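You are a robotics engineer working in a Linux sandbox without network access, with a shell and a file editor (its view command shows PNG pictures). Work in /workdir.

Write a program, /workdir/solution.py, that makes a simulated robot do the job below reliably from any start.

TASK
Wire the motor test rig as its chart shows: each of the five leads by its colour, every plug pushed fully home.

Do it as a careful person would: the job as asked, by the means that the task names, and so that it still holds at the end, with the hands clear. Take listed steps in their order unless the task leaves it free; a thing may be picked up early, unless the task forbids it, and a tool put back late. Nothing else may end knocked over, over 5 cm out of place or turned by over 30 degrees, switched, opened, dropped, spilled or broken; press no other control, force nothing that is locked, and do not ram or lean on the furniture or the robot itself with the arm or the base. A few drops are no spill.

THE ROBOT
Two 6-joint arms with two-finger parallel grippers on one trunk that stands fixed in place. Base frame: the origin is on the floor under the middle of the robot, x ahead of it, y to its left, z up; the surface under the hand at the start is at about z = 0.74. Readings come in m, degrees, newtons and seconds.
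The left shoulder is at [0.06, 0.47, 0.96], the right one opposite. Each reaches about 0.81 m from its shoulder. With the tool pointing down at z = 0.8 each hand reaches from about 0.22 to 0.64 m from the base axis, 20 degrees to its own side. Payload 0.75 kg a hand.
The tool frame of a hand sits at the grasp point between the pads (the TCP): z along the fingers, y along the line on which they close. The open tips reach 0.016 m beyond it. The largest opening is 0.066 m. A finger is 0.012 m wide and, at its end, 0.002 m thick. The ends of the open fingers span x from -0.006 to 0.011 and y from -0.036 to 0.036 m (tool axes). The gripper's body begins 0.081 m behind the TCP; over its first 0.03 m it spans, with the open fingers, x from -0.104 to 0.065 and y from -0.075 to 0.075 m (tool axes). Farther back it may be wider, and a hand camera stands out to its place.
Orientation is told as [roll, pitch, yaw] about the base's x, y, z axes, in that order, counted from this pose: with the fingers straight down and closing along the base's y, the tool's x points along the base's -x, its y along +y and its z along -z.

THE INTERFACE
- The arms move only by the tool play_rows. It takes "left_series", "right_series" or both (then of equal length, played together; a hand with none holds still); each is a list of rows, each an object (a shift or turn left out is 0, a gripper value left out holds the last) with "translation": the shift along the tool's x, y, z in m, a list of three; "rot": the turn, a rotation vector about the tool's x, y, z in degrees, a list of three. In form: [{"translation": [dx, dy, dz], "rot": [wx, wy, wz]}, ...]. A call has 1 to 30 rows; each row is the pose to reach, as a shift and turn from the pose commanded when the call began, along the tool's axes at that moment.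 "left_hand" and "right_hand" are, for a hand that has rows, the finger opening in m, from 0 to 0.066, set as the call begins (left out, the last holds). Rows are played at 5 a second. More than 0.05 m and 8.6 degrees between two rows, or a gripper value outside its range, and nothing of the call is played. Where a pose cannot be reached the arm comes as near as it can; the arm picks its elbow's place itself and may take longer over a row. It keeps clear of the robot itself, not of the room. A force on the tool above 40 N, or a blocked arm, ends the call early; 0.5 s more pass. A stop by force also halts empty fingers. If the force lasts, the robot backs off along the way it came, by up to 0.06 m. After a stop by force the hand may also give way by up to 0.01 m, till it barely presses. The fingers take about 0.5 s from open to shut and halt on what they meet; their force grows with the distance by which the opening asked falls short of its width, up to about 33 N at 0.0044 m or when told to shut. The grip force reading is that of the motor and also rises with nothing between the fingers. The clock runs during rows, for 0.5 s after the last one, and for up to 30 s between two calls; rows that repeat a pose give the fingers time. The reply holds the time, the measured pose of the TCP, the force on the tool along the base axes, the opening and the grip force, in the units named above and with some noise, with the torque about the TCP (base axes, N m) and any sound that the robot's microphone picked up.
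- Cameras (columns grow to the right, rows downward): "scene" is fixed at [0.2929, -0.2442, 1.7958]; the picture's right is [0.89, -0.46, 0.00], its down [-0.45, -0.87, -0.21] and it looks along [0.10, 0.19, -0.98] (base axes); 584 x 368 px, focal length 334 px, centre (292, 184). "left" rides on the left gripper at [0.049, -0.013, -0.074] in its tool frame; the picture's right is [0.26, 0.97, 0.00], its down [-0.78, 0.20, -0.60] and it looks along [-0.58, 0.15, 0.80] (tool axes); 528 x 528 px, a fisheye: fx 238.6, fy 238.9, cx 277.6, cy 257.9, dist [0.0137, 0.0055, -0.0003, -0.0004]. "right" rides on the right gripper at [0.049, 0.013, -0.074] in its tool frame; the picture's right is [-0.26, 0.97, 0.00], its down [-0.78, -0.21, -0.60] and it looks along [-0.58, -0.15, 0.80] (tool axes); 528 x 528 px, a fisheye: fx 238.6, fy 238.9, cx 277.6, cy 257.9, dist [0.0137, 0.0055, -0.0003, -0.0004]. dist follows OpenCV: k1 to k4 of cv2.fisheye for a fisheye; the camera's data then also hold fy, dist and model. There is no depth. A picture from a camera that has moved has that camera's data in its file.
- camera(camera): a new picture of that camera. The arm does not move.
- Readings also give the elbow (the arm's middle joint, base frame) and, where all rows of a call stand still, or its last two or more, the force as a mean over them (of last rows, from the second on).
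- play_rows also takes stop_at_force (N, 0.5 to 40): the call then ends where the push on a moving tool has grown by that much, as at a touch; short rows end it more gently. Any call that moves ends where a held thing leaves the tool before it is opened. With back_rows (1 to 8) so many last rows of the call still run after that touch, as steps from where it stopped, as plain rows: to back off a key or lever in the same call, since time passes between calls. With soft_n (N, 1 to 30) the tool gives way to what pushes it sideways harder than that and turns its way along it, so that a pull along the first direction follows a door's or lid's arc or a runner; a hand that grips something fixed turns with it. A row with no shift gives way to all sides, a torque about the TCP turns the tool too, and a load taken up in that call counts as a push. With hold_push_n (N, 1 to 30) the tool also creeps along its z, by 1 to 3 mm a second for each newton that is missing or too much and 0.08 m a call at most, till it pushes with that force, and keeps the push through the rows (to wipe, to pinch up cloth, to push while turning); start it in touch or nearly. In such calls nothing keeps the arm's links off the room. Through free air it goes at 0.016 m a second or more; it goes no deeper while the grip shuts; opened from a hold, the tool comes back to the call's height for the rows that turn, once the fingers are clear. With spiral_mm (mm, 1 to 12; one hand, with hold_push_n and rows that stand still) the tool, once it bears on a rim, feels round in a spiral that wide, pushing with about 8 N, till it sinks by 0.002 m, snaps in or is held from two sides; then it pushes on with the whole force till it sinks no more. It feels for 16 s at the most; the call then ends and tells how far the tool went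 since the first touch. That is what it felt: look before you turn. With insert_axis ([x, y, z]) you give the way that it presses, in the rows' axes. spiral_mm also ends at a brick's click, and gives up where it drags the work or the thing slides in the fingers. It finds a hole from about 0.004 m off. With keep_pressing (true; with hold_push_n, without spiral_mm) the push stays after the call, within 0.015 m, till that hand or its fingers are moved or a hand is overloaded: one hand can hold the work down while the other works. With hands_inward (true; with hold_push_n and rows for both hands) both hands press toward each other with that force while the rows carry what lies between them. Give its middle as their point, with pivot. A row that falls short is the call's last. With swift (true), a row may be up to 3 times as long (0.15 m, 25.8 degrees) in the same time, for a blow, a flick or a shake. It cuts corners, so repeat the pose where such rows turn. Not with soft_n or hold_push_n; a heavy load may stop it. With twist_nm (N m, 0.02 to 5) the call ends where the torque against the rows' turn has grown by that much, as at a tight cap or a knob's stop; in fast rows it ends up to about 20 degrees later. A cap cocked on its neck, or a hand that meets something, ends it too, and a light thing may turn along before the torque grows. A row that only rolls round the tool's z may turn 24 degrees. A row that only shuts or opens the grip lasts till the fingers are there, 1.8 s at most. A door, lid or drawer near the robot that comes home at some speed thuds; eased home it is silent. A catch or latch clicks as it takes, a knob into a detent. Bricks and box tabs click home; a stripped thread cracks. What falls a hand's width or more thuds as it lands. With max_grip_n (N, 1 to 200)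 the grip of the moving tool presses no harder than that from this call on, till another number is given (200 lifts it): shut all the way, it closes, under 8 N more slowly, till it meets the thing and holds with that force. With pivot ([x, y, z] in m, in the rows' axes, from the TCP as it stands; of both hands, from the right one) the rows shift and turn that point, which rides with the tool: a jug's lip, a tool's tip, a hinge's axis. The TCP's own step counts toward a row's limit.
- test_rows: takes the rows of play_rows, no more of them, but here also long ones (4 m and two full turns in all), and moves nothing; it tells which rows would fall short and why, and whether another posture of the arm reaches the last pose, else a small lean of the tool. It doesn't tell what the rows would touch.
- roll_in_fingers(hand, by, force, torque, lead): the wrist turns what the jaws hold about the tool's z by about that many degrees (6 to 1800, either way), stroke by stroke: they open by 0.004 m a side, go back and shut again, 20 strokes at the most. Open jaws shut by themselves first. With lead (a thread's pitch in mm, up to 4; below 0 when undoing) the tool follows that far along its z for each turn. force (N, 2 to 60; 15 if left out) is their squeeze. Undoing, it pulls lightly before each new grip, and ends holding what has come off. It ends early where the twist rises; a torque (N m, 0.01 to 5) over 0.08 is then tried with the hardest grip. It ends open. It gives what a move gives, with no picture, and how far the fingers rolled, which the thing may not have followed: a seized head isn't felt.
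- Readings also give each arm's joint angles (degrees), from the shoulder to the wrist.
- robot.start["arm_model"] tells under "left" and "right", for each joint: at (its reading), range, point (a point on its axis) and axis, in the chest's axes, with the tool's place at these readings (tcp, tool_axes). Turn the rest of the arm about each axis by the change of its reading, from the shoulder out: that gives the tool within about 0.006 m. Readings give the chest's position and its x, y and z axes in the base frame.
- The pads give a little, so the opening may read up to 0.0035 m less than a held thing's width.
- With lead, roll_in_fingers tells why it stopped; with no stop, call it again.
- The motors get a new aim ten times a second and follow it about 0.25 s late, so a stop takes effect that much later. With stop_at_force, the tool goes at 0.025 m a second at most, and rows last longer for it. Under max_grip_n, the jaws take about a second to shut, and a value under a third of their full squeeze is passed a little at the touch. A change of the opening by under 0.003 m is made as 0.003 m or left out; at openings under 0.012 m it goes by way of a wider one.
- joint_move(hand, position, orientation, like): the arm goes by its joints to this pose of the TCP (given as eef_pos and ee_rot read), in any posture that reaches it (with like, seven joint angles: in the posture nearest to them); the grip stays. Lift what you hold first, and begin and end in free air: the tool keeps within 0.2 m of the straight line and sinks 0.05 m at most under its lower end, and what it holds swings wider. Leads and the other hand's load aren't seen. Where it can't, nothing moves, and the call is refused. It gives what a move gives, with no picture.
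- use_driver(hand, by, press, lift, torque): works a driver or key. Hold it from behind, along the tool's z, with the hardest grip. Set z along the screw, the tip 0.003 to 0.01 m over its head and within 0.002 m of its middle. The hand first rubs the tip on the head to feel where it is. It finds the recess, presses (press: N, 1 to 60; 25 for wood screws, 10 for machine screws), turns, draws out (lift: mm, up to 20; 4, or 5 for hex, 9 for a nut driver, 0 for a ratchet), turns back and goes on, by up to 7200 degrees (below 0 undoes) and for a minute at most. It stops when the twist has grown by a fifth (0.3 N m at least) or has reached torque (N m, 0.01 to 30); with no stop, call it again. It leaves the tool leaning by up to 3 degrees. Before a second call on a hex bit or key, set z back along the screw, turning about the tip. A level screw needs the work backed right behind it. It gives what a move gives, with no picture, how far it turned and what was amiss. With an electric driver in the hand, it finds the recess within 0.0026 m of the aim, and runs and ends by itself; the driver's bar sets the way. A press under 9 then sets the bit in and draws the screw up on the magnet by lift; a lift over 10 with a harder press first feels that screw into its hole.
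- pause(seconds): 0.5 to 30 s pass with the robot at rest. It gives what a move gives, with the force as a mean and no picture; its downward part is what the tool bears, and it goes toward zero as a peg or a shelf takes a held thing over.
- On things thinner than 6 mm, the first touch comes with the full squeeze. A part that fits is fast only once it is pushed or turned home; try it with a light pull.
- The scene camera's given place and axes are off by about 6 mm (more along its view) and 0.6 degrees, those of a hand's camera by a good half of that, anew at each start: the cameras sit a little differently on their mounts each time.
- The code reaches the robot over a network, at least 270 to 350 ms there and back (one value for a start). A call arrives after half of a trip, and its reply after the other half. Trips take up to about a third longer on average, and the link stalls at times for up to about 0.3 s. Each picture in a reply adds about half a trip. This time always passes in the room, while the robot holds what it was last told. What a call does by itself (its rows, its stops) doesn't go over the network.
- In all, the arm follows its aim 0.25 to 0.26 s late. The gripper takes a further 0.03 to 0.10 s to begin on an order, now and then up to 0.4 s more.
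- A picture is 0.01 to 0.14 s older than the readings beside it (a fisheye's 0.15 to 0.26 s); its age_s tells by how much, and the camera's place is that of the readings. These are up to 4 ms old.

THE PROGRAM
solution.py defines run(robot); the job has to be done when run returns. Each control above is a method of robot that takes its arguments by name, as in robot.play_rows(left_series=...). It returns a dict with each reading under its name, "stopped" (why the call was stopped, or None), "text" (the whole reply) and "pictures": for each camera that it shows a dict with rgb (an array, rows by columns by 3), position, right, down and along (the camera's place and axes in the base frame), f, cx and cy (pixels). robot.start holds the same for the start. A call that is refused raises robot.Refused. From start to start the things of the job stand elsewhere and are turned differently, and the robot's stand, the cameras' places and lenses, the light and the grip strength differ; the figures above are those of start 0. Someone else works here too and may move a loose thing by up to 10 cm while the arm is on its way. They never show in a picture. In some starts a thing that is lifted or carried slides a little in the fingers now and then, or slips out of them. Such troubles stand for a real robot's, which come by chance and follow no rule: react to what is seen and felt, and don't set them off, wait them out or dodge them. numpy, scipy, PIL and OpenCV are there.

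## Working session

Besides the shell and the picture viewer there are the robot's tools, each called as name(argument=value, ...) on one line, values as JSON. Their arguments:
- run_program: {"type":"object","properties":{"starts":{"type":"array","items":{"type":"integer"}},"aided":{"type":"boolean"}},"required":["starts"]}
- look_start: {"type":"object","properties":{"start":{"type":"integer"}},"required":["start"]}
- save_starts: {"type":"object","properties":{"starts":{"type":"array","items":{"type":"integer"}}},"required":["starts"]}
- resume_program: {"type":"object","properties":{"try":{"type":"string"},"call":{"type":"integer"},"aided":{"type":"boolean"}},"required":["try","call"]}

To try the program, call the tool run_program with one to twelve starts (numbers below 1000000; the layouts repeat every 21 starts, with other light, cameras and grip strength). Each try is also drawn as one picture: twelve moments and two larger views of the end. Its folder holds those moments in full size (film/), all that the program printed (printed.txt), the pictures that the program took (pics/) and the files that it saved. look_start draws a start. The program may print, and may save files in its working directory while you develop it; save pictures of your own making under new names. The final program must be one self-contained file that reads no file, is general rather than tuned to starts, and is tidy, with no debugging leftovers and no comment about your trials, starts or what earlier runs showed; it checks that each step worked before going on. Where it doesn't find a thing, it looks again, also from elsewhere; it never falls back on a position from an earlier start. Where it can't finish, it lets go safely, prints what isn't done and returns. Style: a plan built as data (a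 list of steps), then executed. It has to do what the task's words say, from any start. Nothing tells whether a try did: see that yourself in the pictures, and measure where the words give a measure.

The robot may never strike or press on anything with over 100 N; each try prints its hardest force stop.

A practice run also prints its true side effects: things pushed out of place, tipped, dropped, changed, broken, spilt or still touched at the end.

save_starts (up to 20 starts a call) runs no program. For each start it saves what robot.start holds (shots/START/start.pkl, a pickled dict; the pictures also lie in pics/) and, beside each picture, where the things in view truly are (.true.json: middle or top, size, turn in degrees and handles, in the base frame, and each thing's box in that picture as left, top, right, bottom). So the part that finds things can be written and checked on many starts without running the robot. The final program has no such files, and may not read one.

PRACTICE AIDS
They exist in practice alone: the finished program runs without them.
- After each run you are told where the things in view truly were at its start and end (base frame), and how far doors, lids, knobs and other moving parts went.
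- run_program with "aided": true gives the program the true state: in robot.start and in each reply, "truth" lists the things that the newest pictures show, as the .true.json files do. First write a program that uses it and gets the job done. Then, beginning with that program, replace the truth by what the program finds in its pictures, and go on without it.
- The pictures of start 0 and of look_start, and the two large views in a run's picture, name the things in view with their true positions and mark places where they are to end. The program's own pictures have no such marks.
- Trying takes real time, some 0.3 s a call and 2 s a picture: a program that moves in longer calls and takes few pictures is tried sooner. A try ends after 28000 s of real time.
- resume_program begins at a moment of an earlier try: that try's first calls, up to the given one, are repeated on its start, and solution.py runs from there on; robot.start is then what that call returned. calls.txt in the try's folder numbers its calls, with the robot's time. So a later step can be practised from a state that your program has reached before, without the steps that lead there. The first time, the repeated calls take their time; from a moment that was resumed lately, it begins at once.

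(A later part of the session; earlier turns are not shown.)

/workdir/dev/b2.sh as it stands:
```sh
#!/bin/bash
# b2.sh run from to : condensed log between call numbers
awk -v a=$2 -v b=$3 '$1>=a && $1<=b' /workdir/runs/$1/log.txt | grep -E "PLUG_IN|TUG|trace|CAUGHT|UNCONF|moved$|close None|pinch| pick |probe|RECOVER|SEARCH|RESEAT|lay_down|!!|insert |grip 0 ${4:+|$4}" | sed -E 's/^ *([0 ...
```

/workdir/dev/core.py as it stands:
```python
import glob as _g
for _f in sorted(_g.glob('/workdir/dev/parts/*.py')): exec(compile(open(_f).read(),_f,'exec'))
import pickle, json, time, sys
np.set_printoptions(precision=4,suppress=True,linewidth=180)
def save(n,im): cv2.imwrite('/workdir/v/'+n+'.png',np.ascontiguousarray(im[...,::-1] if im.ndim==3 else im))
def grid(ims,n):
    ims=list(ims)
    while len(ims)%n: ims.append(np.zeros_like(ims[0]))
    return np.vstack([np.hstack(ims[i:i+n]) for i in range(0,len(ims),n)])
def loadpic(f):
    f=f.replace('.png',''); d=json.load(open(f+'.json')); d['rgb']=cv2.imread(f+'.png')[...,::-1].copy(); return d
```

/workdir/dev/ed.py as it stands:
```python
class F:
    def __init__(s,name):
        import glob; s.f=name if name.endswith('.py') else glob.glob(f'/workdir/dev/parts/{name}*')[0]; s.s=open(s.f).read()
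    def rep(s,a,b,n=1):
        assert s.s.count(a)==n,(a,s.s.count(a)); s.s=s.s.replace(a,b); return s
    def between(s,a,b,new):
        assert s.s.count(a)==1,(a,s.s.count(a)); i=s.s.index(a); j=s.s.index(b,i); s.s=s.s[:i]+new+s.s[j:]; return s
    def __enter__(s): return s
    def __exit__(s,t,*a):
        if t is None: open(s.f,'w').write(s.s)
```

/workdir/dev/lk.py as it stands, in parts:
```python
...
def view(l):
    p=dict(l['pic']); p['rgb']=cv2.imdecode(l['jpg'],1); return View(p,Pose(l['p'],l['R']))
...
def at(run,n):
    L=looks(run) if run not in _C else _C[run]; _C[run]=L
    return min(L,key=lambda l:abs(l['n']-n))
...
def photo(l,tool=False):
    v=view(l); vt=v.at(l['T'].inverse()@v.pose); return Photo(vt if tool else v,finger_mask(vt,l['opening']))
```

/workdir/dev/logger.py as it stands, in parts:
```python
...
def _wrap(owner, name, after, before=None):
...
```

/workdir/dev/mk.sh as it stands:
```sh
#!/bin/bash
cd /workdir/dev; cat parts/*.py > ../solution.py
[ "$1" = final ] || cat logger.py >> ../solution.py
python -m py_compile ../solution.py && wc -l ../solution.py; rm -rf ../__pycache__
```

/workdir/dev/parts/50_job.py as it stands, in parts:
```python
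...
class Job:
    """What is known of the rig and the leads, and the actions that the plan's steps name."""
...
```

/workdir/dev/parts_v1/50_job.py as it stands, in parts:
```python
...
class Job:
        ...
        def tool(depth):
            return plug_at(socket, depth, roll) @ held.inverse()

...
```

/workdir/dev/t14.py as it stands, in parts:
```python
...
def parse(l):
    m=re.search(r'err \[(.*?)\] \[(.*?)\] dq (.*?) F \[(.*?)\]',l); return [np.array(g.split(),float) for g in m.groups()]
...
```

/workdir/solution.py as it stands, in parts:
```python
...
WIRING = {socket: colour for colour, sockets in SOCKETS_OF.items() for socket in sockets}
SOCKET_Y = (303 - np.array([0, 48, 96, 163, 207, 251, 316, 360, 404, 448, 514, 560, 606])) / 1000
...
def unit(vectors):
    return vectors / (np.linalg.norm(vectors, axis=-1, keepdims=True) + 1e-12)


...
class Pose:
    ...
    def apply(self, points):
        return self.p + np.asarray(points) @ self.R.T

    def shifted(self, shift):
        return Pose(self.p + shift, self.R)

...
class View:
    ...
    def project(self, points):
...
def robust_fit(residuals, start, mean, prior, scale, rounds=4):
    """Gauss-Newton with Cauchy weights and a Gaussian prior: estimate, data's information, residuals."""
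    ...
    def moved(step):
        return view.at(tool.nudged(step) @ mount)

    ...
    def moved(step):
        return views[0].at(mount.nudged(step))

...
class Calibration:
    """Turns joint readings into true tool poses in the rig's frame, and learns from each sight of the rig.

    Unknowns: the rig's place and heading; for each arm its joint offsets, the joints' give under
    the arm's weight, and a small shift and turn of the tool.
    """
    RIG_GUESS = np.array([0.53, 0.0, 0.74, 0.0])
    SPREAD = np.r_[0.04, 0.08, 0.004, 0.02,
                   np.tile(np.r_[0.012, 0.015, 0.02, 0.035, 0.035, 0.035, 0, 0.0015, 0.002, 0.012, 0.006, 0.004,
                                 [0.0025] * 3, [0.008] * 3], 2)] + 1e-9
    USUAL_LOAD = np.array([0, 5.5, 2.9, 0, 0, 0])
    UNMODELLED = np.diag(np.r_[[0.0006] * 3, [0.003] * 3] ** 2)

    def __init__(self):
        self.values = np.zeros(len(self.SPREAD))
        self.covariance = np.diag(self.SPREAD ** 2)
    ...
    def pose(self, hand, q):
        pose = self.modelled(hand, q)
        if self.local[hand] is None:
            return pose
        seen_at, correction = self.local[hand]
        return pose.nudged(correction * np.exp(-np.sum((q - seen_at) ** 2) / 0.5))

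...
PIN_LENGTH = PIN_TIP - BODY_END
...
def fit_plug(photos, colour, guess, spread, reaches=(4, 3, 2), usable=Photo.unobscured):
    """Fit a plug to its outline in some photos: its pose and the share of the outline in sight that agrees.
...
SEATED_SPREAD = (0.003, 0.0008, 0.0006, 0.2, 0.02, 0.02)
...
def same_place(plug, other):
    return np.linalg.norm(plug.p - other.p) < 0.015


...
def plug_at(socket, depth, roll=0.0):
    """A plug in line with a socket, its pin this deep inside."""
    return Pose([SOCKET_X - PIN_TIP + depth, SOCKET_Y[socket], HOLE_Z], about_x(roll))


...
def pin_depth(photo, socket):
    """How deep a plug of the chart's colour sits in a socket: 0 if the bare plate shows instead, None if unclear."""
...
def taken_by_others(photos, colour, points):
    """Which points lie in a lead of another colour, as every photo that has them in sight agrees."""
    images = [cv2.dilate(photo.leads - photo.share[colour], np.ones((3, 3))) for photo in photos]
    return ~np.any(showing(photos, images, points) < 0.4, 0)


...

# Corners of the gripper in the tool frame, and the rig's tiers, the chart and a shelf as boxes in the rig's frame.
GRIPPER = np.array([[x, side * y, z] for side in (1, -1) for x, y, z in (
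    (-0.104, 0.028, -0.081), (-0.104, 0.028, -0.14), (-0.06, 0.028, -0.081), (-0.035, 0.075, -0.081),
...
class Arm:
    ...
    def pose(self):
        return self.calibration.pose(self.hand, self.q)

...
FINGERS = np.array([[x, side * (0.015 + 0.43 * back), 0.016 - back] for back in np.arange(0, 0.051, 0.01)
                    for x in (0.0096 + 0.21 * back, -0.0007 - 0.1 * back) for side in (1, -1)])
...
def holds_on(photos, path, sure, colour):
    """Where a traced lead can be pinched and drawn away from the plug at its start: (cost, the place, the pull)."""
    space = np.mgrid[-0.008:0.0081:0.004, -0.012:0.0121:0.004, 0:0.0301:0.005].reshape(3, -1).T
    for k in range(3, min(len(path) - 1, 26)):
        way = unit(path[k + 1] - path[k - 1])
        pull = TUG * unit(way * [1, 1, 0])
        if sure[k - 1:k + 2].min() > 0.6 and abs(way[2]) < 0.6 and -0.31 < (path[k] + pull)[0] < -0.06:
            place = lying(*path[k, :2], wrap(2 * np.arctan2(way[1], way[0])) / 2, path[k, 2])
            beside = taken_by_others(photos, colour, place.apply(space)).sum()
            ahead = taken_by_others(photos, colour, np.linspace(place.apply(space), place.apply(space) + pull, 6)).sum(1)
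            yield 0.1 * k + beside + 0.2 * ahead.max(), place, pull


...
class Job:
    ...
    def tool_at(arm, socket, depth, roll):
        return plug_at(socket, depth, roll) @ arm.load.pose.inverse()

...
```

run_program(starts=[159,180,201,222,243,264,285,306,327,348], aided=true)

```text
start 159: the program ran to its end; ended at 656 s after 320 calls; force stops 0; side effects: none; picture: runs/019_start159/film.png
truly, at the start (base frame, m): red test lead middle [0.273, 0.032, 0.744]; red test plug middle [0.395, 0.049, 0.746], turned 77.0 degrees; red test plug middle [0.388, -0.041, 0.746], turned 70.0 degrees; yellow test lead middle [0.267, -0.08, 0.742]; yellow test plug middle [0.39, -0.12, 0.746], turned 52.0 degrees; yellow test plug middle [0.336, -0.19, 0.746], turned 52.0 degrees; black test lead middle [0.305, 0.238, 0.742]; black test plug middle [0.43, 0.271, 0.746], turned 85.0 degrees; black test plug middle [0.423, 0.184, 0.746], turned 85.0 degrees; blue test lead middle [0.294, -0.368, 0.742]; blue test plug middle [0.364, -0.259, 0.746], turned 127.0 degrees; blue test plug middle [0.418, -0.329, 0.746], turned 127.0 degrees; purple test lead middle [0.306, 0.042, 0.742]; purple test plug middle [0.422, 0.099, 0.746], turned 91.0 degrees; purple test plug middle [0.431, 0.006, 0.746], turned 95.0 degrees
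truly, at the end (base frame, m): red test lead middle [0.361, 0.132, 0.762]; red test plug middle [0.479, 0.179, 0.788], turned 91.0 degrees; red test plug middle [0.479, 0.112, 0.788], turned 90.0 degrees; yellow test lead middle [0.361, -0.028, 0.764]; yellow test plug middle [0.479, 0.024, 0.788], turned 90.0 degrees; yellow test plug middle [0.479, -0.085, 0.788], turned 90.0 degrees; black test lead middle [0.377, 0.093, 0.77]; black test plug middle [0.479, 0.227, 0.788], turned 90.0 degrees; black test plug middle [0.479, -0.041, 0.788], turned 90.0 degrees; blue test lead middle [0.36, -0.193, 0.765]; blue test plug middle [0.479, -0.129, 0.788], turned 90.0 degrees; blue test plug middle [0.479, -0.239, 0.788], turned 91.0 degrees; purple test lead middle [0.364, -0.208, 0.763]; purple test plug middle [0.479, -0.173, 0.788], turned 90.0 degrees; purple test plug middle [0.479, -0.285, 0.788], turned 90.0 degrees
wire red: no snap was heard, so the plug needs a closer look
All ten plugs are home.

start 180: the program ran to its end; ended at 736 s after 353 calls; force stops 0; side effects: none; picture: runs/019_start180/film.png
truly, at the start (base frame, m): red test lead middle [0.273, 0.032, 0.744]; red test plug middle [0.395, 0.049, 0.746], turned 77.0 degrees; red test plug middle [0.388, -0.041, 0.746], turned 70.0 degrees; yellow test lead middle [0.267, -0.08, 0.742]; yellow test plug middle [0.39, -0.12, 0.746], turned 52.0 degrees; yellow test plug middle [0.336, -0.19, 0.746], turned 52.0 degrees; black test lead middle [0.305, 0.238, 0.742]; black test plug middle [0.43, 0.271, 0.746], turned 85.0 degrees; black test plug middle [0.423, 0.184, 0.746], turned 85.0 degrees; blue test lead middle [0.294, -0.368, 0.742]; blue test plug middle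 [0.364, -0.259, 0.746], turned 127.0 degrees; blue test plug middle [0.418, -0.329, 0.746], turned 127.0 degrees; purple test lead middle [0.306, 0.042, 0.742]; purple test plug middle [0.422, 0.099, 0.746], turned 91.0 degrees; purple test plug middle [0.431, 0.006, 0.746], turned 95.0 degrees
truly, at the end (base frame, m): red test lead middle [0.36, 0.134, 0.762]; red test plug middle [0.479, 0.179, 0.788], turned 91.0 degrees; red test plug middle [0.479, 0.112, 0.788], turned 90.0 degrees; yellow test lead middle [0.381, -0.074, 0.77]; yellow test plug middle [0.479, 0.024, 0.788], turned 91.0 degrees; yellow test plug middle [0.479, -0.085, 0.788], turned 90.0 degrees; black test lead middle [0.377, 0.093, 0.771]; black test plug middle [0.479, 0.227, 0.788], turned 90.0 degrees; black test plug middle [0.479, -0.041, 0.788], turned 90.0 degrees; blue test lead middle [0.361, -0.179, 0.763]; blue test plug middle [0.478, -0.129, 0.788], turned 90.0 degrees; blue test plug middle [0.479, -0.239, 0.788], turned 90.0 degrees; purple test lead middle [0.374, -0.187, 0.771]; purple test plug middle [0.479, -0.173, 0.788], turned 90.0 degrees; purple test plug middle [0.479, -0.285, 0.788], turned 90.0 degrees
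All ten plugs are home.

start 201: the program ran to its end; ended at 760 s after 366 calls; force stops 0; side effects: none; picture: runs/019_start201/film.png
truly, at the start (base frame, m): red test lead middle [0.273, 0.032, 0.744]; red test plug middle [0.395, 0.049, 0.746], turned 77.0 degrees; red test plug middle [0.388, -0.041, 0.746], turned 70.0 degrees; yellow test lead middle [0.267, -0.08, 0.742]; yellow test plug middle [0.39, -0.12, 0.746], turned 52.0 degrees; yellow test plug middle [0.336, -0.19, 0.746], turned 52.0 degrees; black test lead middle [0.305, 0.238, 0.742]; black test plug middle [0.43, 0.271, 0.746], turned 85.0 degrees; black test plug middle [0.423, 0.184, 0.746], turned 85.0 degrees; blue test lead middle [0.294, -0.368, 0.742]; blue test plug middle [0.364, -0.259, 0.746], turned 127.0 degrees; blue test plug middle [0.418, -0.329, 0.746], turned 127.0 degrees; purple test lead middle [0.306, 0.042, 0.742]; purple test plug middle [0.422, 0.099, 0.746], turned 91.0 degrees; purple test plug middle [0.431, 0.006, 0.746], turned 95.0 degrees
truly, at the end (base frame, m): red test lead middle [0.36, 0.14, 0.763]; red test plug middle [0.479, 0.179, 0.788], turned 90.0 degrees; red test plug middle [0.479, 0.112, 0.788], turned 90.0 degrees; yellow test lead middle [0.38, -0.067, 0.771]; yellow test plug middle [0.479, 0.024, 0.788], turned 90.0 degrees; yellow test plug middle [0.479, -0.085, 0.788], turned 90.0 degrees; black test lead middle [0.379, 0.091, 0.766]; black test plug middle [0.479, 0.227, 0.788], turned 91.0 degrees; black test plug middle [0.479, -0.041, 0.788], turned 89.0 degrees; blue test lead middle [0.361, -0.179, 0.763]; blue test plug middle [0.478, -0.129, 0.788], turned 90.0 degrees; blue test plug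 middle [0.479, -0.239, 0.788], turned 90.0 degrees; purple test lead middle [0.377, -0.181, 0.772]; purple test plug middle [0.479, -0.173, 0.788], turned 89.0 degrees; purple test plug middle [0.479, -0.285, 0.788], turned 89.0 degrees
wire red: no snap was heard, so the plug needs a closer look
All ten plugs are home.

start 222: the program ran to its end; ended at 1631 s after 700 calls; force stops 1, the hardest at 40 N; side effects: none; picture: runs/019_start222/film.png
truly, at the start (base frame, m): red test lead middle [0.273, 0.032, 0.744]; red test plug middle [0.395, 0.05, 0.746], turned 77.0 degrees; red test plug middle [0.388, -0.041, 0.746], turned 70.0 degrees; yellow test lead middle [0.267, -0.08, 0.742]; yellow test plug middle [0.39, -0.12, 0.746], turned 52.0 degrees; yellow test plug middle [0.336, -0.19, 0.746], turned 52.0 degrees; black test lead middle [0.305, 0.238, 0.742]; black test plug middle [0.43, 0.271, 0.746], turned 85.0 degrees; black test plug middle [0.423, 0.184, 0.746], turned 85.0 degrees; blue test lead middle [0.295, -0.368, 0.742]; blue test plug middle [0.365, -0.259, 0.746], turned 127.0 degrees; blue test plug middle [0.418, -0.329, 0.746], turned 127.0 degrees; purple test lead middle [0.306, 0.042, 0.742]; purple test plug middle [0.422, 0.099, 0.746], turned 91.0 degrees; purple test plug middle [0.431, 0.007, 0.746], turned 95.0 degrees
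truly, at the end (base frame, m): red test lead middle [0.369, 0.182, 0.763]; red test plug middle [0.479, 0.179, 0.788], turned 90.0 degrees; red test plug middle [0.478, 0.113, 0.788], turned 89.0 degrees; yellow test lead middle [0.398, -0.019, 0.77]; yellow test plug middle [0.479, 0.024, 0.788], turned 91.0 degrees; yellow test plug middle [0.478, -0.084, 0.788], turned 89.0 degrees; black test lead middle [0.299, 0.232, 0.742]; black test plug middle [0.418, 0.292, 0.746], turned 101.0 degrees; black test plug middle [0.423, 0.184, 0.746], turned 84.0 degrees; blue test lead middle [0.361, -0.182, 0.762]; blue test plug middle [0.479, -0.129, 0.788], turned 90.0 degrees; blue test plug middle [0.479, -0.239, 0.788], turned 90.0 degrees; purple test lead middle [0.411, -0.155, 0.78]; purple test plug middle [0.479, -0.172, 0.788], turned 89.0 degrees; purple test plug middle [0.479, -0.284, 0.788], turned 88.0 degrees
wire red: the plug couldn't be picked up
wire red: stopped in row 7 (left hand): the held thing left the tool; the commanded pose is now the measured one
wire red: stopped in row 1 (left hand): the force on the tool passed its limit at 40 N (the readings are from after the stop); the commanded pose is now the measured one
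wire red: the plug couldn't be picked up
wire black: stopped in row 5 (left hand): the held thing left the tool; the commanded pose is now the measured one
CAPPED

start 243: the program ran to its end; ended at 687 s after 334 calls; force stops 0; side effects: none; picture: runs/019_start243/film.png
truly, at the start (base frame, m): red test lead middle [0.273, 0.032, 0.744]; red test plug middle [0.395, 0.049, 0.746], turned 77.0 degrees; red test plug middle [0.388, -0.041, 0.746], turned 70.0 degrees; yellow test lead middle [0.267, -0.08, 0.742]; yellow test plug middle [0.39, -0.12, 0.746], turned 52.0 degrees; yellow test plug middle [0.336, -0.19, 0.746], turned 52.0 degrees; black test lead middle [0.305, 0.238, 0.742]; black test plug middle [0.43, 0.271, 0.746], turned 85.0 degrees; black test plug middle [0.423, 0.184, 0.746], turned 85.0 degrees; blue test lead middle [0.294, -0.368, 0.742]; blue test plug middle [0.364, -0.259, 0.746], turned 127.0 degrees; blue test plug middle [0.418, -0.329, 0.746], turned 127.0 degrees; purple test lead middle [0.306, 0.042, 0.742]; purple test plug middle [0.422, 0.099, 0.746], turned 91.0 degrees; purple test plug middle [0.431, 0.006, 0.746], turned 95.0 degrees
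truly, at the end (base frame, m): red test lead middle [0.361, 0.131, 0.761]; red test plug middle [0.479, 0.179, 0.788], turned 91.0 degrees; red test plug middle [0.479, 0.112, 0.788], turned 90.0 degrees; yellow test lead middle [0.381, -0.079, 0.772]; yellow test plug middle [0.479, 0.024, 0.788], turned 91.0 degrees; yellow test plug middle [0.479, -0.085, 0.788], turned 90.0 degrees; black test lead middle [0.377, 0.093, 0.77]; black test plug middle [0.479, 0.227, 0.788], turned 90.0 degrees; black test plug middle [0.479, -0.041, 0.788], turned 90.0 degrees; blue test lead middle [0.361, -0.19, 0.764]; blue test plug middle [0.479, -0.129, 0.788], turned 90.0 degrees; blue test plug middle [0.479, -0.239, 0.788], turned 90.0 degrees; purple test lead middle [0.382, -0.177, 0.777]; purple test plug middle [0.479, -0.173, 0.788], turned 89.0 degrees; purple test plug middle [0.479, -0.285, 0.788], turned 89.0 degrees
All ten plugs are home.

start 264: the program ran to its end; ended at 786 s after 376 calls; force stops 0; side effects: none; picture: runs/019_start264/film.png
truly, at the start (base frame, m): red test lead middle [0.273, 0.032, 0.744]; red test plug middle [0.395, 0.049, 0.746], turned 77.0 degrees; red test plug middle [0.388, -0.041, 0.746], turned 70.0 degrees; yellow test lead middle [0.267, -0.08, 0.742]; yellow test plug middle [0.39, -0.12, 0.746], turned 52.0 degrees; yellow test plug middle [0.336, -0.19, 0.746], turned 52.0 degrees; black test lead middle [0.305, 0.238, 0.742]; black test plug middle [0.43, 0.271, 0.746], turned 85.0 degrees; black test plug middle [0.423, 0.184, 0.746], turned 85.0 degrees; blue test lead middle [0.294, -0.368, 0.742]; blue test plug middle [0.364, -0.259, 0.746], turned 127.0 degrees; blue test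 plug middle [0.418, -0.329, 0.746], turned 127.0 degrees; purple test lead middle [0.306, 0.042, 0.742]; purple test plug middle [0.422, 0.099, 0.746], turned 91.0 degrees; purple test plug middle [0.431, 0.006, 0.746], turned 95.0 degrees
truly, at the end (base frame, m): red test lead middle [0.361, 0.131, 0.762]; red test plug middle [0.479, 0.179, 0.788], turned 91.0 degrees; red test plug middle [0.479, 0.112, 0.788], turned 90.0 degrees; yellow test lead middle [0.378, -0.067, 0.772]; yellow test plug middle [0.479, 0.024, 0.788], turned 90.0 degrees; yellow test plug middle [0.479, -0.085, 0.788], turned 90.0 degrees; black test lead middle [0.377, 0.093, 0.771]; black test plug middle [0.479, 0.227, 0.788], turned 90.0 degrees; black test plug middle [0.479, -0.041, 0.788], turned 90.0 degrees; blue test lead middle [0.361, -0.182, 0.763]; blue test plug middle [0.479, -0.129, 0.788], turned 90.0 degrees; blue test plug middle [0.479, -0.239, 0.788], turned 90.0 degrees; purple test lead middle [0.377, -0.181, 0.774]; purple test plug middle [0.479, -0.173, 0.788], turned 90.0 degrees; purple test plug middle [0.479, -0.285, 0.788], turned 89.0 degrees
All ten plugs are home.

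start 285: the program ran to its end; ended at 917 s after 443 calls; force stops 0; side effects: none; picture: runs/019_start285/film.png
truly, at the start (base frame, m): red test lead middle [0.273, 0.032, 0.744]; red test plug middle [0.395, 0.049, 0.746], turned 77.0 degrees; red test plug middle [0.388, -0.041, 0.746], turned 70.0 degrees; yellow test lead middle [0.267, -0.08, 0.742]; yellow test plug middle [0.39, -0.12, 0.746], turned 52.0 degrees; yellow test plug middle [0.336, -0.19, 0.746], turned 52.0 degrees; black test lead middle [0.305, 0.238, 0.742]; black test plug middle [0.43, 0.271, 0.746], turned 85.0 degrees; black test plug middle [0.423, 0.184, 0.746], turned 85.0 degrees; blue test lead middle [0.294, -0.368, 0.742]; blue test plug middle [0.364, -0.259, 0.746], turned 127.0 degrees; blue test plug middle [0.418, -0.329, 0.746], turned 127.0 degrees; purple test lead middle [0.306, 0.042, 0.742]; purple test plug middle [0.422, 0.099, 0.746], turned 91.0 degrees; purple test plug middle [0.431, 0.006, 0.746], turned 95.0 degrees
truly, at the end (base frame, m): red test lead middle [0.362, 0.131, 0.762]; red test plug middle [0.479, 0.179, 0.788], turned 91.0 degrees; red test plug middle [0.479, 0.112, 0.788], turned 90.0 degrees; yellow test lead middle [0.38, -0.067, 0.771]; yellow test plug middle [0.479, 0.024, 0.788], turned 90.0 degrees; yellow test plug middle [0.479, -0.085, 0.788], turned 90.0 degrees; black test lead middle [0.377, 0.092, 0.771]; black test plug middle [0.479, 0.227, 0.788], turned 90.0 degrees; black test plug middle [0.479, -0.041, 0.788], turned 90.0 degrees; blue test lead middle [0.361, -0.179, 0.763]; blue test plug middle [0.479, -0.129, 0.788], turned 90.0 degrees; blue test plug middle [0.479, -0.239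, 0.788], turned 90.0 degrees; purple test lead middle [0.378, -0.18, 0.772]; purple test plug middle [0.479, -0.173, 0.788], turned 90.0 degrees; purple test plug middle [0.479, -0.285, 0.788], turned 89.0 degrees
wire blue: the pin doesn't find the hole
All ten plugs are home.

start 306: the program ran to its end; ended at 758 s after 366 calls; force stops 0; side effects: none; picture: runs/019_start306/film.png
truly, at the start (base frame, m): red test lead middle [0.273, 0.032, 0.744]; red test plug middle [0.395, 0.049, 0.746], turned 77.0 degrees; red test plug middle [0.388, -0.041, 0.746], turned 70.0 degrees; yellow test lead middle [0.267, -0.08, 0.742]; yellow test plug middle [0.39, -0.12, 0.746], turned 52.0 degrees; yellow test plug middle [0.336, -0.19, 0.746], turned 52.0 degrees; black test lead middle [0.305, 0.238, 0.742]; black test plug middle [0.43, 0.271, 0.746], turned 85.0 degrees; black test plug middle [0.423, 0.184, 0.746], turned 85.0 degrees; blue test lead middle [0.294, -0.368, 0.742]; blue test plug middle [0.364, -0.259, 0.746], turned 127.0 degrees; blue test plug middle [0.418, -0.329, 0.746], turned 127.0 degrees; purple test lead middle [0.306, 0.042, 0.742]; purple test plug middle [0.422, 0.099, 0.746], turned 91.0 degrees; purple test plug middle [0.431, 0.006, 0.746], turned 95.0 degrees
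truly, at the end (base frame, m): red test lead middle [0.362, 0.131, 0.761]; red test plug middle [0.479, 0.179, 0.788], turned 91.0 degrees; red test plug middle [0.479, 0.112, 0.788], turned 90.0 degrees; yellow test lead middle [0.378, -0.068, 0.771]; yellow test plug middle [0.479, 0.024, 0.788], turned 91.0 degrees; yellow test plug middle [0.479, -0.085, 0.788], turned 90.0 degrees; black test lead middle [0.376, 0.092, 0.77]; black test plug middle [0.478, 0.227, 0.788], turned 90.0 degrees; black test plug middle [0.479, -0.041, 0.788], turned 90.0 degrees; blue test lead middle [0.361, -0.181, 0.763]; blue test plug middle [0.478, -0.129, 0.788], turned 90.0 degrees; blue test plug middle [0.479, -0.239, 0.788], turned 90.0 degrees; purple test lead middle [0.38, -0.179, 0.773]; purple test plug middle [0.479, -0.173, 0.788], turned 89.0 degrees; purple test plug middle [0.478, -0.285, 0.788], turned 89.0 degrees
wire red: the plug has slipped in the fingers
All ten plugs are home.

start 327: the program ran to its end; ended at 671 s after 328 calls; force stops 0; side effects: none; picture: runs/019_start327/film.png
truly, at the start (base frame, m): red test lead middle [0.273, 0.032, 0.744]; red test plug middle [0.395, 0.049, 0.746], turned 77.0 degrees; red test plug middle [0.388, -0.041, 0.746], turned 70.0 degrees; yellow test lead middle [0.267, -0.08, 0.742]; yellow test plug middle [0.39, -0.12, 0.746], turned 52.0 degrees; yellow test plug middle [0.336, -0.19, 0.746], turned 52.0 degrees; black test lead middle [0.305, 0.238, 0.742]; black test plug middle [0.43, 0.271, 0.746], turned 85.0 degrees; black test plug middle [0.423, 0.184, 0.746], turned 85.0 degrees; blue test lead middle [0.294, -0.368, 0.742]; blue test plug middle [0.364, -0.259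, 0.746], turned 127.0 degrees; blue test plug middle [0.418, -0.329, 0.746], turned 127.0 degrees; purple test lead middle [0.306, 0.042, 0.742]; purple test plug middle [0.422, 0.099, 0.746], turned 91.0 degrees; purple test plug middle [0.431, 0.006, 0.746], turned 95.0 degrees
truly, at the end (base frame, m): red test lead middle [0.37, 0.127, 0.763]; red test plug middle [0.479, 0.112, 0.788], turned 90.0 degrees; red test plug middle [0.479, 0.179, 0.788], turned 91.0 degrees; yellow test lead middle [0.363, -0.041, 0.761]; yellow test plug middle [0.479, 0.024, 0.788], turned 90.0 degrees; yellow test plug middle [0.479, -0.085, 0.788], turned 90.0 degrees; black test lead middle [0.379, 0.093, 0.765]; black test plug middle [0.479, 0.227, 0.788], turned 90.0 degrees; black test plug middle [0.479, -0.041, 0.788], turned 90.0 degrees; blue test lead middle [0.36, -0.181, 0.765]; blue test plug middle [0.478, -0.129, 0.788], turned 90.0 degrees; blue test plug middle [0.479, -0.239, 0.788], turned 90.0 degrees; purple test lead middle [0.383, -0.18, 0.765]; purple test plug middle [0.479, -0.173, 0.788], turned 90.0 degrees; purple test plug middle [0.479, -0.285, 0.788], turned 89.0 degrees
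All ten plugs are home.

start 348: the program ran to its end; ended at 758 s after 363 calls; force stops 0; side effects: none; picture: runs/019_start348/film.png
truly, at the start (base frame, m): red test lead middle [0.273, 0.032, 0.744]; red test plug middle [0.395, 0.049, 0.746], turned 77.0 degrees; red test plug middle [0.388, -0.041, 0.746], turned 70.0 degrees; yellow test lead middle [0.267, -0.08, 0.742]; yellow test plug middle [0.39, -0.12, 0.746], turned 52.0 degrees; yellow test plug middle [0.336, -0.19, 0.746], turned 52.0 degrees; black test lead middle [0.305, 0.238, 0.742]; black test plug middle [0.43, 0.271, 0.746], turned 85.0 degrees; black test plug middle [0.423, 0.184, 0.746], turned 85.0 degrees; blue test lead middle [0.294, -0.368, 0.742]; blue test plug middle [0.364, -0.259, 0.746], turned 127.0 degrees; blue test plug middle [0.418, -0.329, 0.746], turned 127.0 degrees; purple test lead middle [0.306, 0.042, 0.742]; purple test plug middle [0.422, 0.099, 0.746], turned 91.0 degrees; purple test plug middle [0.431, 0.006, 0.746], turned 95.0 degrees
truly, at the end (base frame, m): red test lead middle [0.362, 0.129, 0.761]; red test plug middle [0.479, 0.179, 0.788], turned 90.0 degrees; red test plug middle [0.479, 0.112, 0.788], turned 90.0 degrees; yellow test lead middle [0.388, -0.07, 0.774]; yellow test plug middle [0.479, 0.024, 0.788], turned 90.0 degrees; yellow test plug middle [0.479, -0.085, 0.788], turned 90.0 degrees; black test lead middle [0.377, 0.092, 0.771]; black test plug middle [0.479, 0.227, 0.788], turned 90.0 degrees; black test plug middle [0.479, -0.041, 0.788], turned 90.0 degrees; blue test lead middle [0.361, -0.18, 0.762]; blue test plug middle [0.479, -0.129, 0.788], turned 90.0 degrees; blue test plug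 middle [0.479, -0.239, 0.788], turned 90.0 degrees; purple test lead middle [0.373, -0.187, 0.771]; purple test plug middle [0.479, -0.173, 0.788], turned 89.0 degrees; purple test plug middle [0.479, -0.285, 0.788], turned 89.0 degrees
wire black: no snap was heard, so the plug needs a closer look
All ten plugs are home.
```

```bash
cd /workdir/runs; for r in 019_*; do echo "$r $(grep -m1 ORDER $r/log.txt | sed 's/.*ORDER//') calls $(tail -1 $r/log.txt | awk '{print $1}') tugs $(grep -c ' TUG' $r/log.txt) $(grep CAUGHT $r/log.txt | awk '{$2="";printf "%s;",$0}')"; done; cd ../dev; ./b2.sh 019_start222 170 700 | cut -c1-1800
```

```text
019_start159  purple red yellow blue black calls 320 tugs 0 
019_start180  yellow blue purple red black calls 353 tugs 1 231  CAUGHT yellow blue purple;
019_start201  yellow blue purple red black calls 366 tugs 1 219  CAUGHT yellow blue purple;
019_start222  yellow blue purple red black calls 700 tugs 10 267  CAUGHT yellow blue purple;305  CAUGHT yellow blue purple;350  CAUGHT yellow blue purple;412  CAUGHT yellow blue purple;455  CAUGHT yellow blue purple;509  CAUGHT yellow blue purple;
019_start243  yellow blue purple red black calls 334 tugs 1 
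019_start264  yellow blue purple red black calls 376 tugs 1 224  CAUGHT yellow blue purple;
019_start285  yellow blue purple red black calls 443 tugs 2 285  CAUGHT yellow blue purple;
019_start306  yellow blue purple red black calls 366 tugs 1 232  CAUGHT yellow blue purple;
019_start327  purple red yellow blue black calls 328 tugs 1 135  CAUGHT purple;
019_start348  yellow blue purple red black calls 363 tugs 1 222  CAUGHT yellow blue purple;
 | probe True -0,0 | !! SNAP
179 PLUG_IN red [2, 3] | 180 pick left red [-85 43 6 ] y-17 t 30 | moved | 182 pick left red [-97 78 5] y-12 t 30 | moved | 184 pick left red [-104 -14 5] y2 t 35 | pinch True [-105 -15 5] y3 | insert 3 r -0 | probe False 0,0 | probe False 0,0 | probe True 0,1 | !! SNAP
213 PLUG_IN red [2] | 213 SEARCH red 1 | 221 pick left red [-155 -124 24] y-67 t 45 | 226 close None from [-155 -117 23] y-65 p-12 r-3 | 227 pick left red [-155 -117 23] y-65 t 45 | 232 close None from [-158 -118 22] y-63 p-13 r-5 | 233 TUG red [-158 -118 22] y-63 p-13 r-5 | 246 trace [-170 -97 24] to [-196 61 4] | 256 pick left red [-176 -85 6 ] y-62 t 30 | pinch True [-172 -86 4] y-69 | 267 CAUGHT yellow blue purple | 267 lay_down [-180 -63 4] y-69 | 272 TUG red [-176 -78 5] y-88 | 285 trace [-180 -57 8] to [-208 89 13] | 295 pick left red [-179 -43 6 ] y-101 t 30 | pinch True [-178 -45 5] y-102 p-5 r-2 [1 20 1] | 305 CAUGHT yellow blue purple | 305 lay_down [-173 -21 5] y-102 p-5 r-2 | 310 TUG red [-169 -24 5] y-112 | 323 trace [-161 -2 6 ] to [-191 138 7 ] | 333 pick left red [-156 2 5] y-107 t 30 | 338 close None from [-156 -1 5] y-107
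339 RECOVER Setback("the plug couldn't be picked up")
339 PLUG_IN red [2] | 339 pick left red [-156 -1 5] y-107 t 30 | pinch True [-147 -10 6 ] y-114 [1 26 1] | 350 CAUGHT yellow blue purple | 350 lay_down [-138 11 6 ] y-114 | 355 TUG red [-138 11 6 ] y-114 | 369 trace [-126 28 9] to [2 33 62] | 369 trace [-38 140 45] to [-148 27 6] sure 1 | 379 SEARCH red 1 | 381 pick left red [-145 15 5] y-109 t 30 | 386 close None from [-147 14 5] y-108 | 387 pick left red [-147 14 5] y-108 t 30 | pinch True [-145 11 6] y-110 [-2 26 5] | 396 !! ['stopped in row 7 (left hand): the held thing left the tool; the commanded pose is
396 RECOVER Halted('stopped in row 7 (left hand): the held thing left the tool; the comman
397 PLUG_IN red [2] | 397 SEARCH red 1 | 401 pick left red [-150 10 6 ] y-107 t 30 | pinch True [-149 7 6 ] y-111 | 412 CAUGHT yellow blue purple | 412 lay_down [-140 29 6 ] y-111 | 417 TUG red [-149 11 6 ] y-108 | 431 trace [-143 34 9 ] to [-171 188 8 ] | 441 SEARCH red 1 | 443 pick left red [-133 30 6 ] y-104 t 30 | pinch False [-135 28 6] y-103 [1 26 5] | pinch True [-135 28 6] y-103 [1 26 1] | 455 CAUGHT yellow blue purple | 455 lay_down [-130 52 6] y-103 | 460 TUG red [-145 28 5] y-114 | 473 trace [-136 50 8] to [-165 202 10] | 483 SEARCH red 1 | 485 pick left red [-144 24 5] y-101 t 30 | pinch False [-145 29 12] y-100 p-5 r-3 [1 26 5] | 496 !! ['stopped in row 1 (left hand): the force on the tool passed its limit at 40 N (the
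496 RECOVER Halted('stopped in row 1 (left hand): the force on the tool passed its limit a
497 PLUG_IN red [2] | 497 pick left red [-144 31 15] y-100 t 30 | pinch True [-143 15 4] y-97 p-4 r0 [-2 20 1] | 509 CAUGHT yellow blue purple | 509 lay_down [-140 39 4] y-97 p-4 r0 | 514 TUG red [-148 23 6 ] y-107 | 527 trace [-142 46 9] to [-177 212 2] | 537 pick left red [-133 35 6 ] y-91 t 30 | 542 close None from [-133 34 6 ] y-92 | 543 pick left red [-133 34 6 ] y-92 t 30 | pinch False [-128 32 5 ] y-85 p-4 r-5 | pinch False [-128 32 5 ] y-85 p-4 r-5 [-2 26 5] | 551 TUG red [-128 33 6 ] y-85 | 564 trace [-133 54 3] to [-173 221 2] | 574 SEARCH red 1 | 576 pick left red [-120 48 6 ] y-91 t 30 | pinch False [-121 48 7] y-88 p-5 r-14 [1 26 1] | pinch False [-121 48 7] y-88 p-5 r-14 [1 26 5] | 584 pick left red [-120 47 6] y-90 t 30 | moved | 586 pick left red [-138 40 11] y-90 t 30 | 591 close None from [-138 33 6 ] y-89
592 RECOVER Setback("the plug couldn't be picked up")
592 PLUG_IN red [2] | 592 TUG red [-138 33 6 ] y-89 | 605 trace [-135 57 9 ] to [-174 233 2] | 615 pick left red [-96 111 14] y-49 t 30 | pinch False [-97 110 18 ] y-46 p-5 r-10 [-5 26 1] | pinch False [-97 110 18 ] y-46 p-5 r-10 [-5 26 5] | 628 pick left red [-101 113 23] y-46 t 25 | pinch False [-96 108 16] y-43 p-7 r-3 [-8 26 1] | pinch False [-96 108 16] y-43 p-7 r-3 [-8 26 5] | 641 TUG red [-98 110 19] y-43 p-6 r3 | 653 trace [-116 121 18] to [-174 264 2] | 662 pick left red [-109 116 5] y-56 t 20 | pinch True [-108 116 5] y-55 | insert 2 r -0 | probe True 0,0 | !! SNAP
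685 PLUG_IN black [1, 6] | 685 pick left black [-62 299 6] y-7 t 35 sw 12 | pinch True [-62 299 5] y-7 | 694 !! ['heard: thud', 'stopped in row 5 (left hand): the held thing left the tool; the co
694 RECOVER Halted('stopped in row 5 (left hand): the held thing left the tool; the comman
695 PLUG_IN black [1, 6] | 695 SEARCH black 2 | 699 pick left black [-74 318 6 ] y11 t 30
```

```bash
cd /workdir/dev; python - <<'E'
from lk import *
import glob
def up(im,t):
    im=(255*(im/200).clip(0,1)**0.7).astype(np.uint8)[::-1,::-1][168:,24:504].copy(); cv2.putText(im,t,(5,20),0,0.7,(255,255,0),2); return im
ims=[]
run='019_start222'
for n in (223,258,267,297,305,350,381,486,616):
    f=f'/workdir/runs/{run}/caught{n}.jpg'
    if glob.glob(f): ims.append(up(cv2.imread(f)[...,::-1],f'caught {n}'))
    else: l=at(run,n); ims.append(up(view(l).rgb,str(l['n'])))
save('a',grid(ims,3))
E
```

```text
(no output)
```

View /workdir/v/a.png

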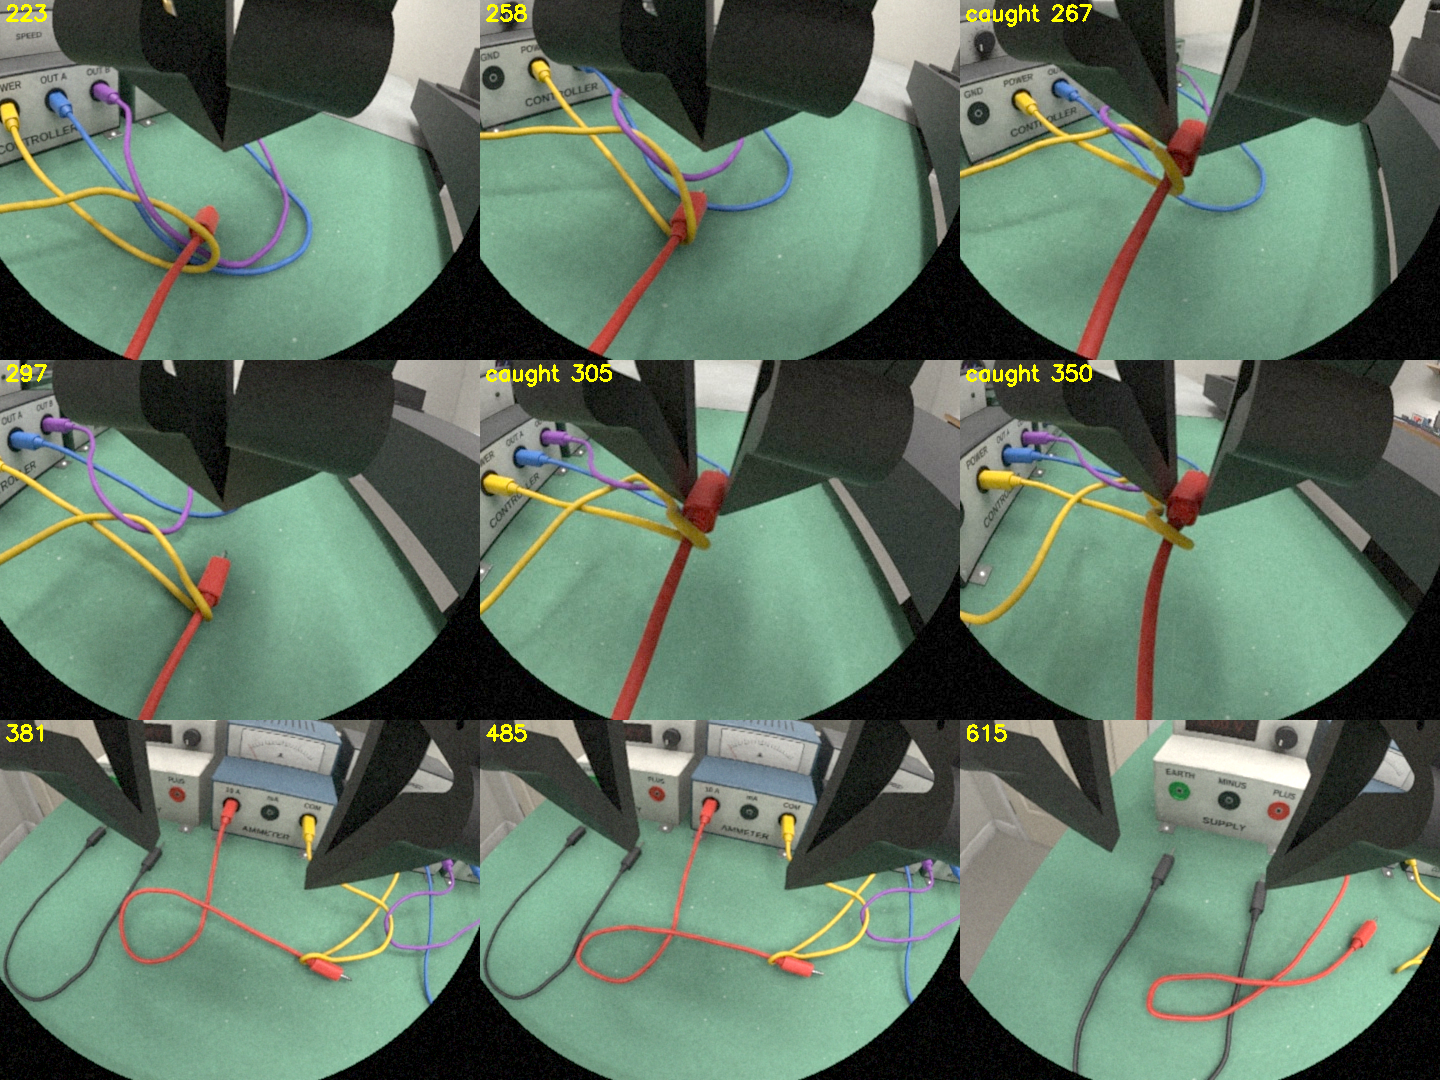

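```bash
cd /workdir/dev; python - <<'E'
from ed import F
with F('logger.py') as f:
    f.between("_new_order = Job.lead_order","_wrap(Job, 'lead_order',","")
E
awk 'length>120 {print FILENAME": "FNR": "$0}' parts/*
```

```text
parts/30_calibration.py: 99:             step = robust_fit(lambda x: (moved(x).project(centres) - list(row.values())).ravel(), step, 0, prior, scale)[0]
parts/35_plugs.py: 130:     inner, outer = np.vstack([points - 0.0018 * unit(outward), points * [0.8, 0.2, 0.2]]), points + 0.0025 * unit(outward)
parts/35_plugs.py: 199:             if sighting.score > 0.4 and not any(s.colour == colour and same_place(s.pose, sighting.pose) for s in sightings):
parts/35_plugs.py: 261:         return ~np.any((back > -0.0007) & (x < 0.0103 + 0.21 * back) & (x > -0.0014 - 0.1 * back) & (y > opening / 2), 1)
parts/35_plugs.py: 288:     fits = [fit_plug([photo], WIRING[socket], plug_at(socket, depth), SEATED_SPREAD) for depth in (PIN_LENGTH, 0.009, 0.004)]
parts/40_arm.py: 17: OBSTACLES = np.array([[[-1, -1, -1], [1, 1, 0]], [[0, -0.335, 0], [1, 0.335, 0.078]], [[0.045, -0.335, 0], [1, 0.335, 0.14]],
parts/50_job.py: 80:             ahead = taken_by_others(photos, colour, np.linspace(place.apply(space), place.apply(space) + pull, 6)).sum(1)
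parts/50_job.py: 279:         near = (back > -0.007) & (x < 0.017 + 0.21 * back) & (x > -0.008 - 0.1 * back) & (np.abs(y) < 0.021 + 0.43 * back)
parts/50_job.py: 516:         far, near, inside = (self.tool_at(arm, socket, depth, roll).shifted(offset) for depth in (-0.008, -0.0025, 0.0035))
parts/50_job.py: 589:             depths = {s: pin_depth(photo, s) for s in WIRING if photo and abs(SOCKET_Y[s] - photo.view.pose.p[1]) < 0.11}
```

```bash
cd /workdir/dev; python - <<'E'
from ed import F
with F('30') as f:
    f.rep('''            step = robust_fit(lambda x: (moved(x).project(centres) - list(row.values())).ravel(), step, 0, prior, scale)[0]
''','''            step = robust_fit(lambda x: (moved(x).project(centres) - list(row.values())).ravel(),
                              step, 0, prior, scale)[0]
''')
    f.rep("    RIG_GUESS = np.array([0.53, 0.0, 0.74, 0.0])\n","    RIG_GUESS = np.array([0.53, 0.0, 0.74, 0.0])  # on the bench ahead: where to look first\n")
with F('35') as f:
    f.rep('''    inner, outer = np.vstack([points - 0.0018 * unit(outward), points * [0.8, 0.2, 0.2]]), points + 0.0025 * unit(outward)
''','''    inner = np.vstack([points - 0.0018 * unit(outward), points * [0.8, 0.2, 0.2]])
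    outer = points + 0.0025 * unit(outward)
''')
    f.rep('''            if sighting.score > 0.4 and not any(s.colour == colour and same_place(s.pose, sighting.pose) for s in sightings):
''','''            repeated = any(s.colour == colour and same_place(s.pose, sighting.pose) for s in sightings)
            if sighting.score > 0.4 and not repeated:
''')
    f.rep('''        return ~np.any((back > -0.0007) & (x < 0.0103 + 0.21 * back) & (x > -0.0014 - 0.1 * back) & (y > opening / 2), 1)
''','''        alongside = (back > -0.0007) & (x < 0.0103 + 0.21 * back) & (x > -0.0014 - 0.1 * back)
        return ~np.any(alongside & (y > opening / 2), 1)
''')
    f.rep('''    fits = [fit_plug([photo], WIRING[socket], plug_at(socket, depth), SEATED_SPREAD) for depth in (PIN_LENGTH, 0.009, 0.004)]
''','''    fits = [fit_plug([photo], WIRING[socket], plug_at(socket, depth), SEATED_SPREAD)
            for depth in (PIN_LENGTH, 0.009, 0.004)]
''')
with F('40') as f:
    f.rep("# Corners of the gripper in the tool frame, and the rig's tiers, the chart and a shelf as boxes in the rig's frame.\n","# Corners of the gripper in the tool frame.\n")
    f.rep('''OBSTACLES = np.array([[[-1, -1, -1], [1, 1, 0]], [[0, -0.335, 0], [1, 0.335, 0.078]], [[0.045, -0.335, 0], [1, 0.335, 0.14]],
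                      [[0.15, -1, 0], [1, 1, 1]], [[-0.02, -1, 0.3], [1, -0.2, 1]]])
''','''# Boxes to keep out of: the bench, the rig's two tiers, the chart, and the room that a shelf may take up.
OBSTACLES = np.array([[[-1, -1, -1], [1, 1, 0]],
                      [[0, -0.335, 0], [1, 0.335, 0.078]], [[0.045, -0.335, 0], [1, 0.335, 0.14]],
                      [[0.15, -1, 0], [1, 1, 1]], [[-0.02, -1, 0.3], [1, -0.2, 1]]])
''')
with F('50') as f:
    f.rep('''            beside = taken_by_others(photos, colour, place.apply(space)).sum()
            ahead = taken_by_others(photos, colour, np.linspace(place.apply(space), place.apply(space) + pull, 6)).sum(1)
''','''            around = place.apply(space)
            beside = taken_by_others(photos, colour, around).sum()
            ahead = taken_by_others(photos, colour, np.linspace(around, around + pull, 6)).sum(1)
''')
    f.rep('''        near = (back > -0.007) & (x < 0.017 + 0.21 * back) & (x > -0.008 - 0.1 * back) & (np.abs(y) < 0.021 + 0.43 * back)
        return tool.apply(FINGERS)[:, 0].max() < -0.003 and not near.any()
''','''        alongside = (back > -0.007) & (x < 0.017 + 0.21 * back) & (x > -0.008 - 0.1 * back)
        return tool.apply(FINGERS)[:, 0].max() < -0.003 and not np.any(alongside & (np.abs(y) < 0.021 + 0.43 * back))
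''')
    f.rep('''        far, near, inside = (self.tool_at(arm, socket, depth, roll).shifted(offset) for depth in (-0.008, -0.0025, 0.0035))
''','''        far, near, inside = (self.tool_at(arm, socket, depth, roll).shifted(offset)
                             for depth in (-0.008, -0.0025, 0.0035))
''')
    f.rep('''            depths = {s: pin_depth(photo, s) for s in WIRING if photo and abs(SOCKET_Y[s] - photo.view.pose.p[1]) < 0.11}
''','''            near = [s for s in WIRING if photo and abs(SOCKET_Y[s] - photo.view.pose.p[1]) < 0.11]
            depths = {s: pin_depth(photo, s) for s in near}
''')
E
./mk.sh final; cp -r parts parts_v7; awk 'length>120' ../solution.py | wc -l; python -m pyflakes ../solution.py 2>&1 | head; python - <<'E'
import re,collections,ast
s=open('/workdir/solution.py').read(); t=ast.parse(s)
names=set()
for n in ast.walk(t):
    if isinstance(n,(ast.FunctionDef,ast.ClassDef)): names.add(n.name)
    if isinstance(n,ast.Name) and isinstance(n.ctx,ast.Store): names.add(n.id)
    if isinstance(n,ast.Attribute) and isinstance(n.ctx,ast.Store): names.add(n.attr)
print([n for n in names if len(re.findall(r'\b'+n+r'\b',s))<2])
print(re.findall(r'open\(|truth|pickle|imwrite|trial|debug',s))
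E
grep -n '#' ../solution.py | grep -v -- '------' | cut -c1-150
```

```text
1738 ../solution.py
0
python3.13: No module named pyflakes
['__matmul__', 'run']
[]
18:# The chart: which two sockets each lead joins.
25:# The rig's front, from left to right.
385:# The edges round a fingertip in the tool frame: start, end, the way out of the finger, points to try.
433:    RIG_GUESS = np.array([0.53, 0.0, 0.74, 0.0])  # on the bench ahead: where to look first
507:# A plug's frame: the origin in the middle of its body, x toward the pin.
511:# Hues as (log red/green, log blue/green) against the mat's, and the mix of channels that shows each lead best.
662:ON_EDGE = Pose([0, 0, 0], about_x(np.pi / 4))  # a twisted lead may hold its plug like this
768:    photo.level **= 1.3 if colour == "black" else 0.7  # evens out the light and shade on the plug
885:# Corners of the gripper in the tool frame.
890:# Boxes to keep out of: the bench, the rig's two tiers, the chart, and the room that a shelf may take up.
895:WAIST_TORQUE = 7.0  # N m; under more the soft waist trails so far that the arm counts as blocked
908:        self.load = None  # the plug in the fingers, with its pose in the tool frame
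910:        self.aim_high = 0.0  # by how much this hand's pins have found the holes above where it aimed
1082:BEND = np.array([-0.2, 0, 0])  # a loose lead lies in a U that turns this far behind its plugs
1087:# swivel: by which the shutting fingers turn the plug; ahead: of the body's middle;
1088:# raised: the fingertips' height over the plug's underside.
1159:# Viewpoints of the left hand, mirrored for the right one: x, y, z, and yaw, tilt and roll in degrees.
1165:# Viewpoints on a socket: x, the way to the hand's own side, z and the tilt in degrees.
1168:# Leads that have to cross others go in late, so that they come to lie on top.
1171:# The pin tries for the hole at these offsets (mm, to the hand's own side and up); each group starts with a new look.
1174:DETOUR = 6  # what a direct way may cost above the best one before the plug is laid down nearer instead
1187:        self.seated = set()     # sockets whose plugs have snapped home
1188:        self.confirmed = set()  # those of them that have been inspected since the last one went in
1189:        self.half_in = set()    # sockets whose plugs need another push
1190:        self.failed_picks = Counter()  # by colour, since the last good one
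1191:        self.failed_grips = Counter()  # by colour and place along the plug
1192:        self.reseats = Counter()       # by socket
1717:        except (Setback, ValueError, cv2.error) as setback:  # the last two: a picture that yields no fit
```

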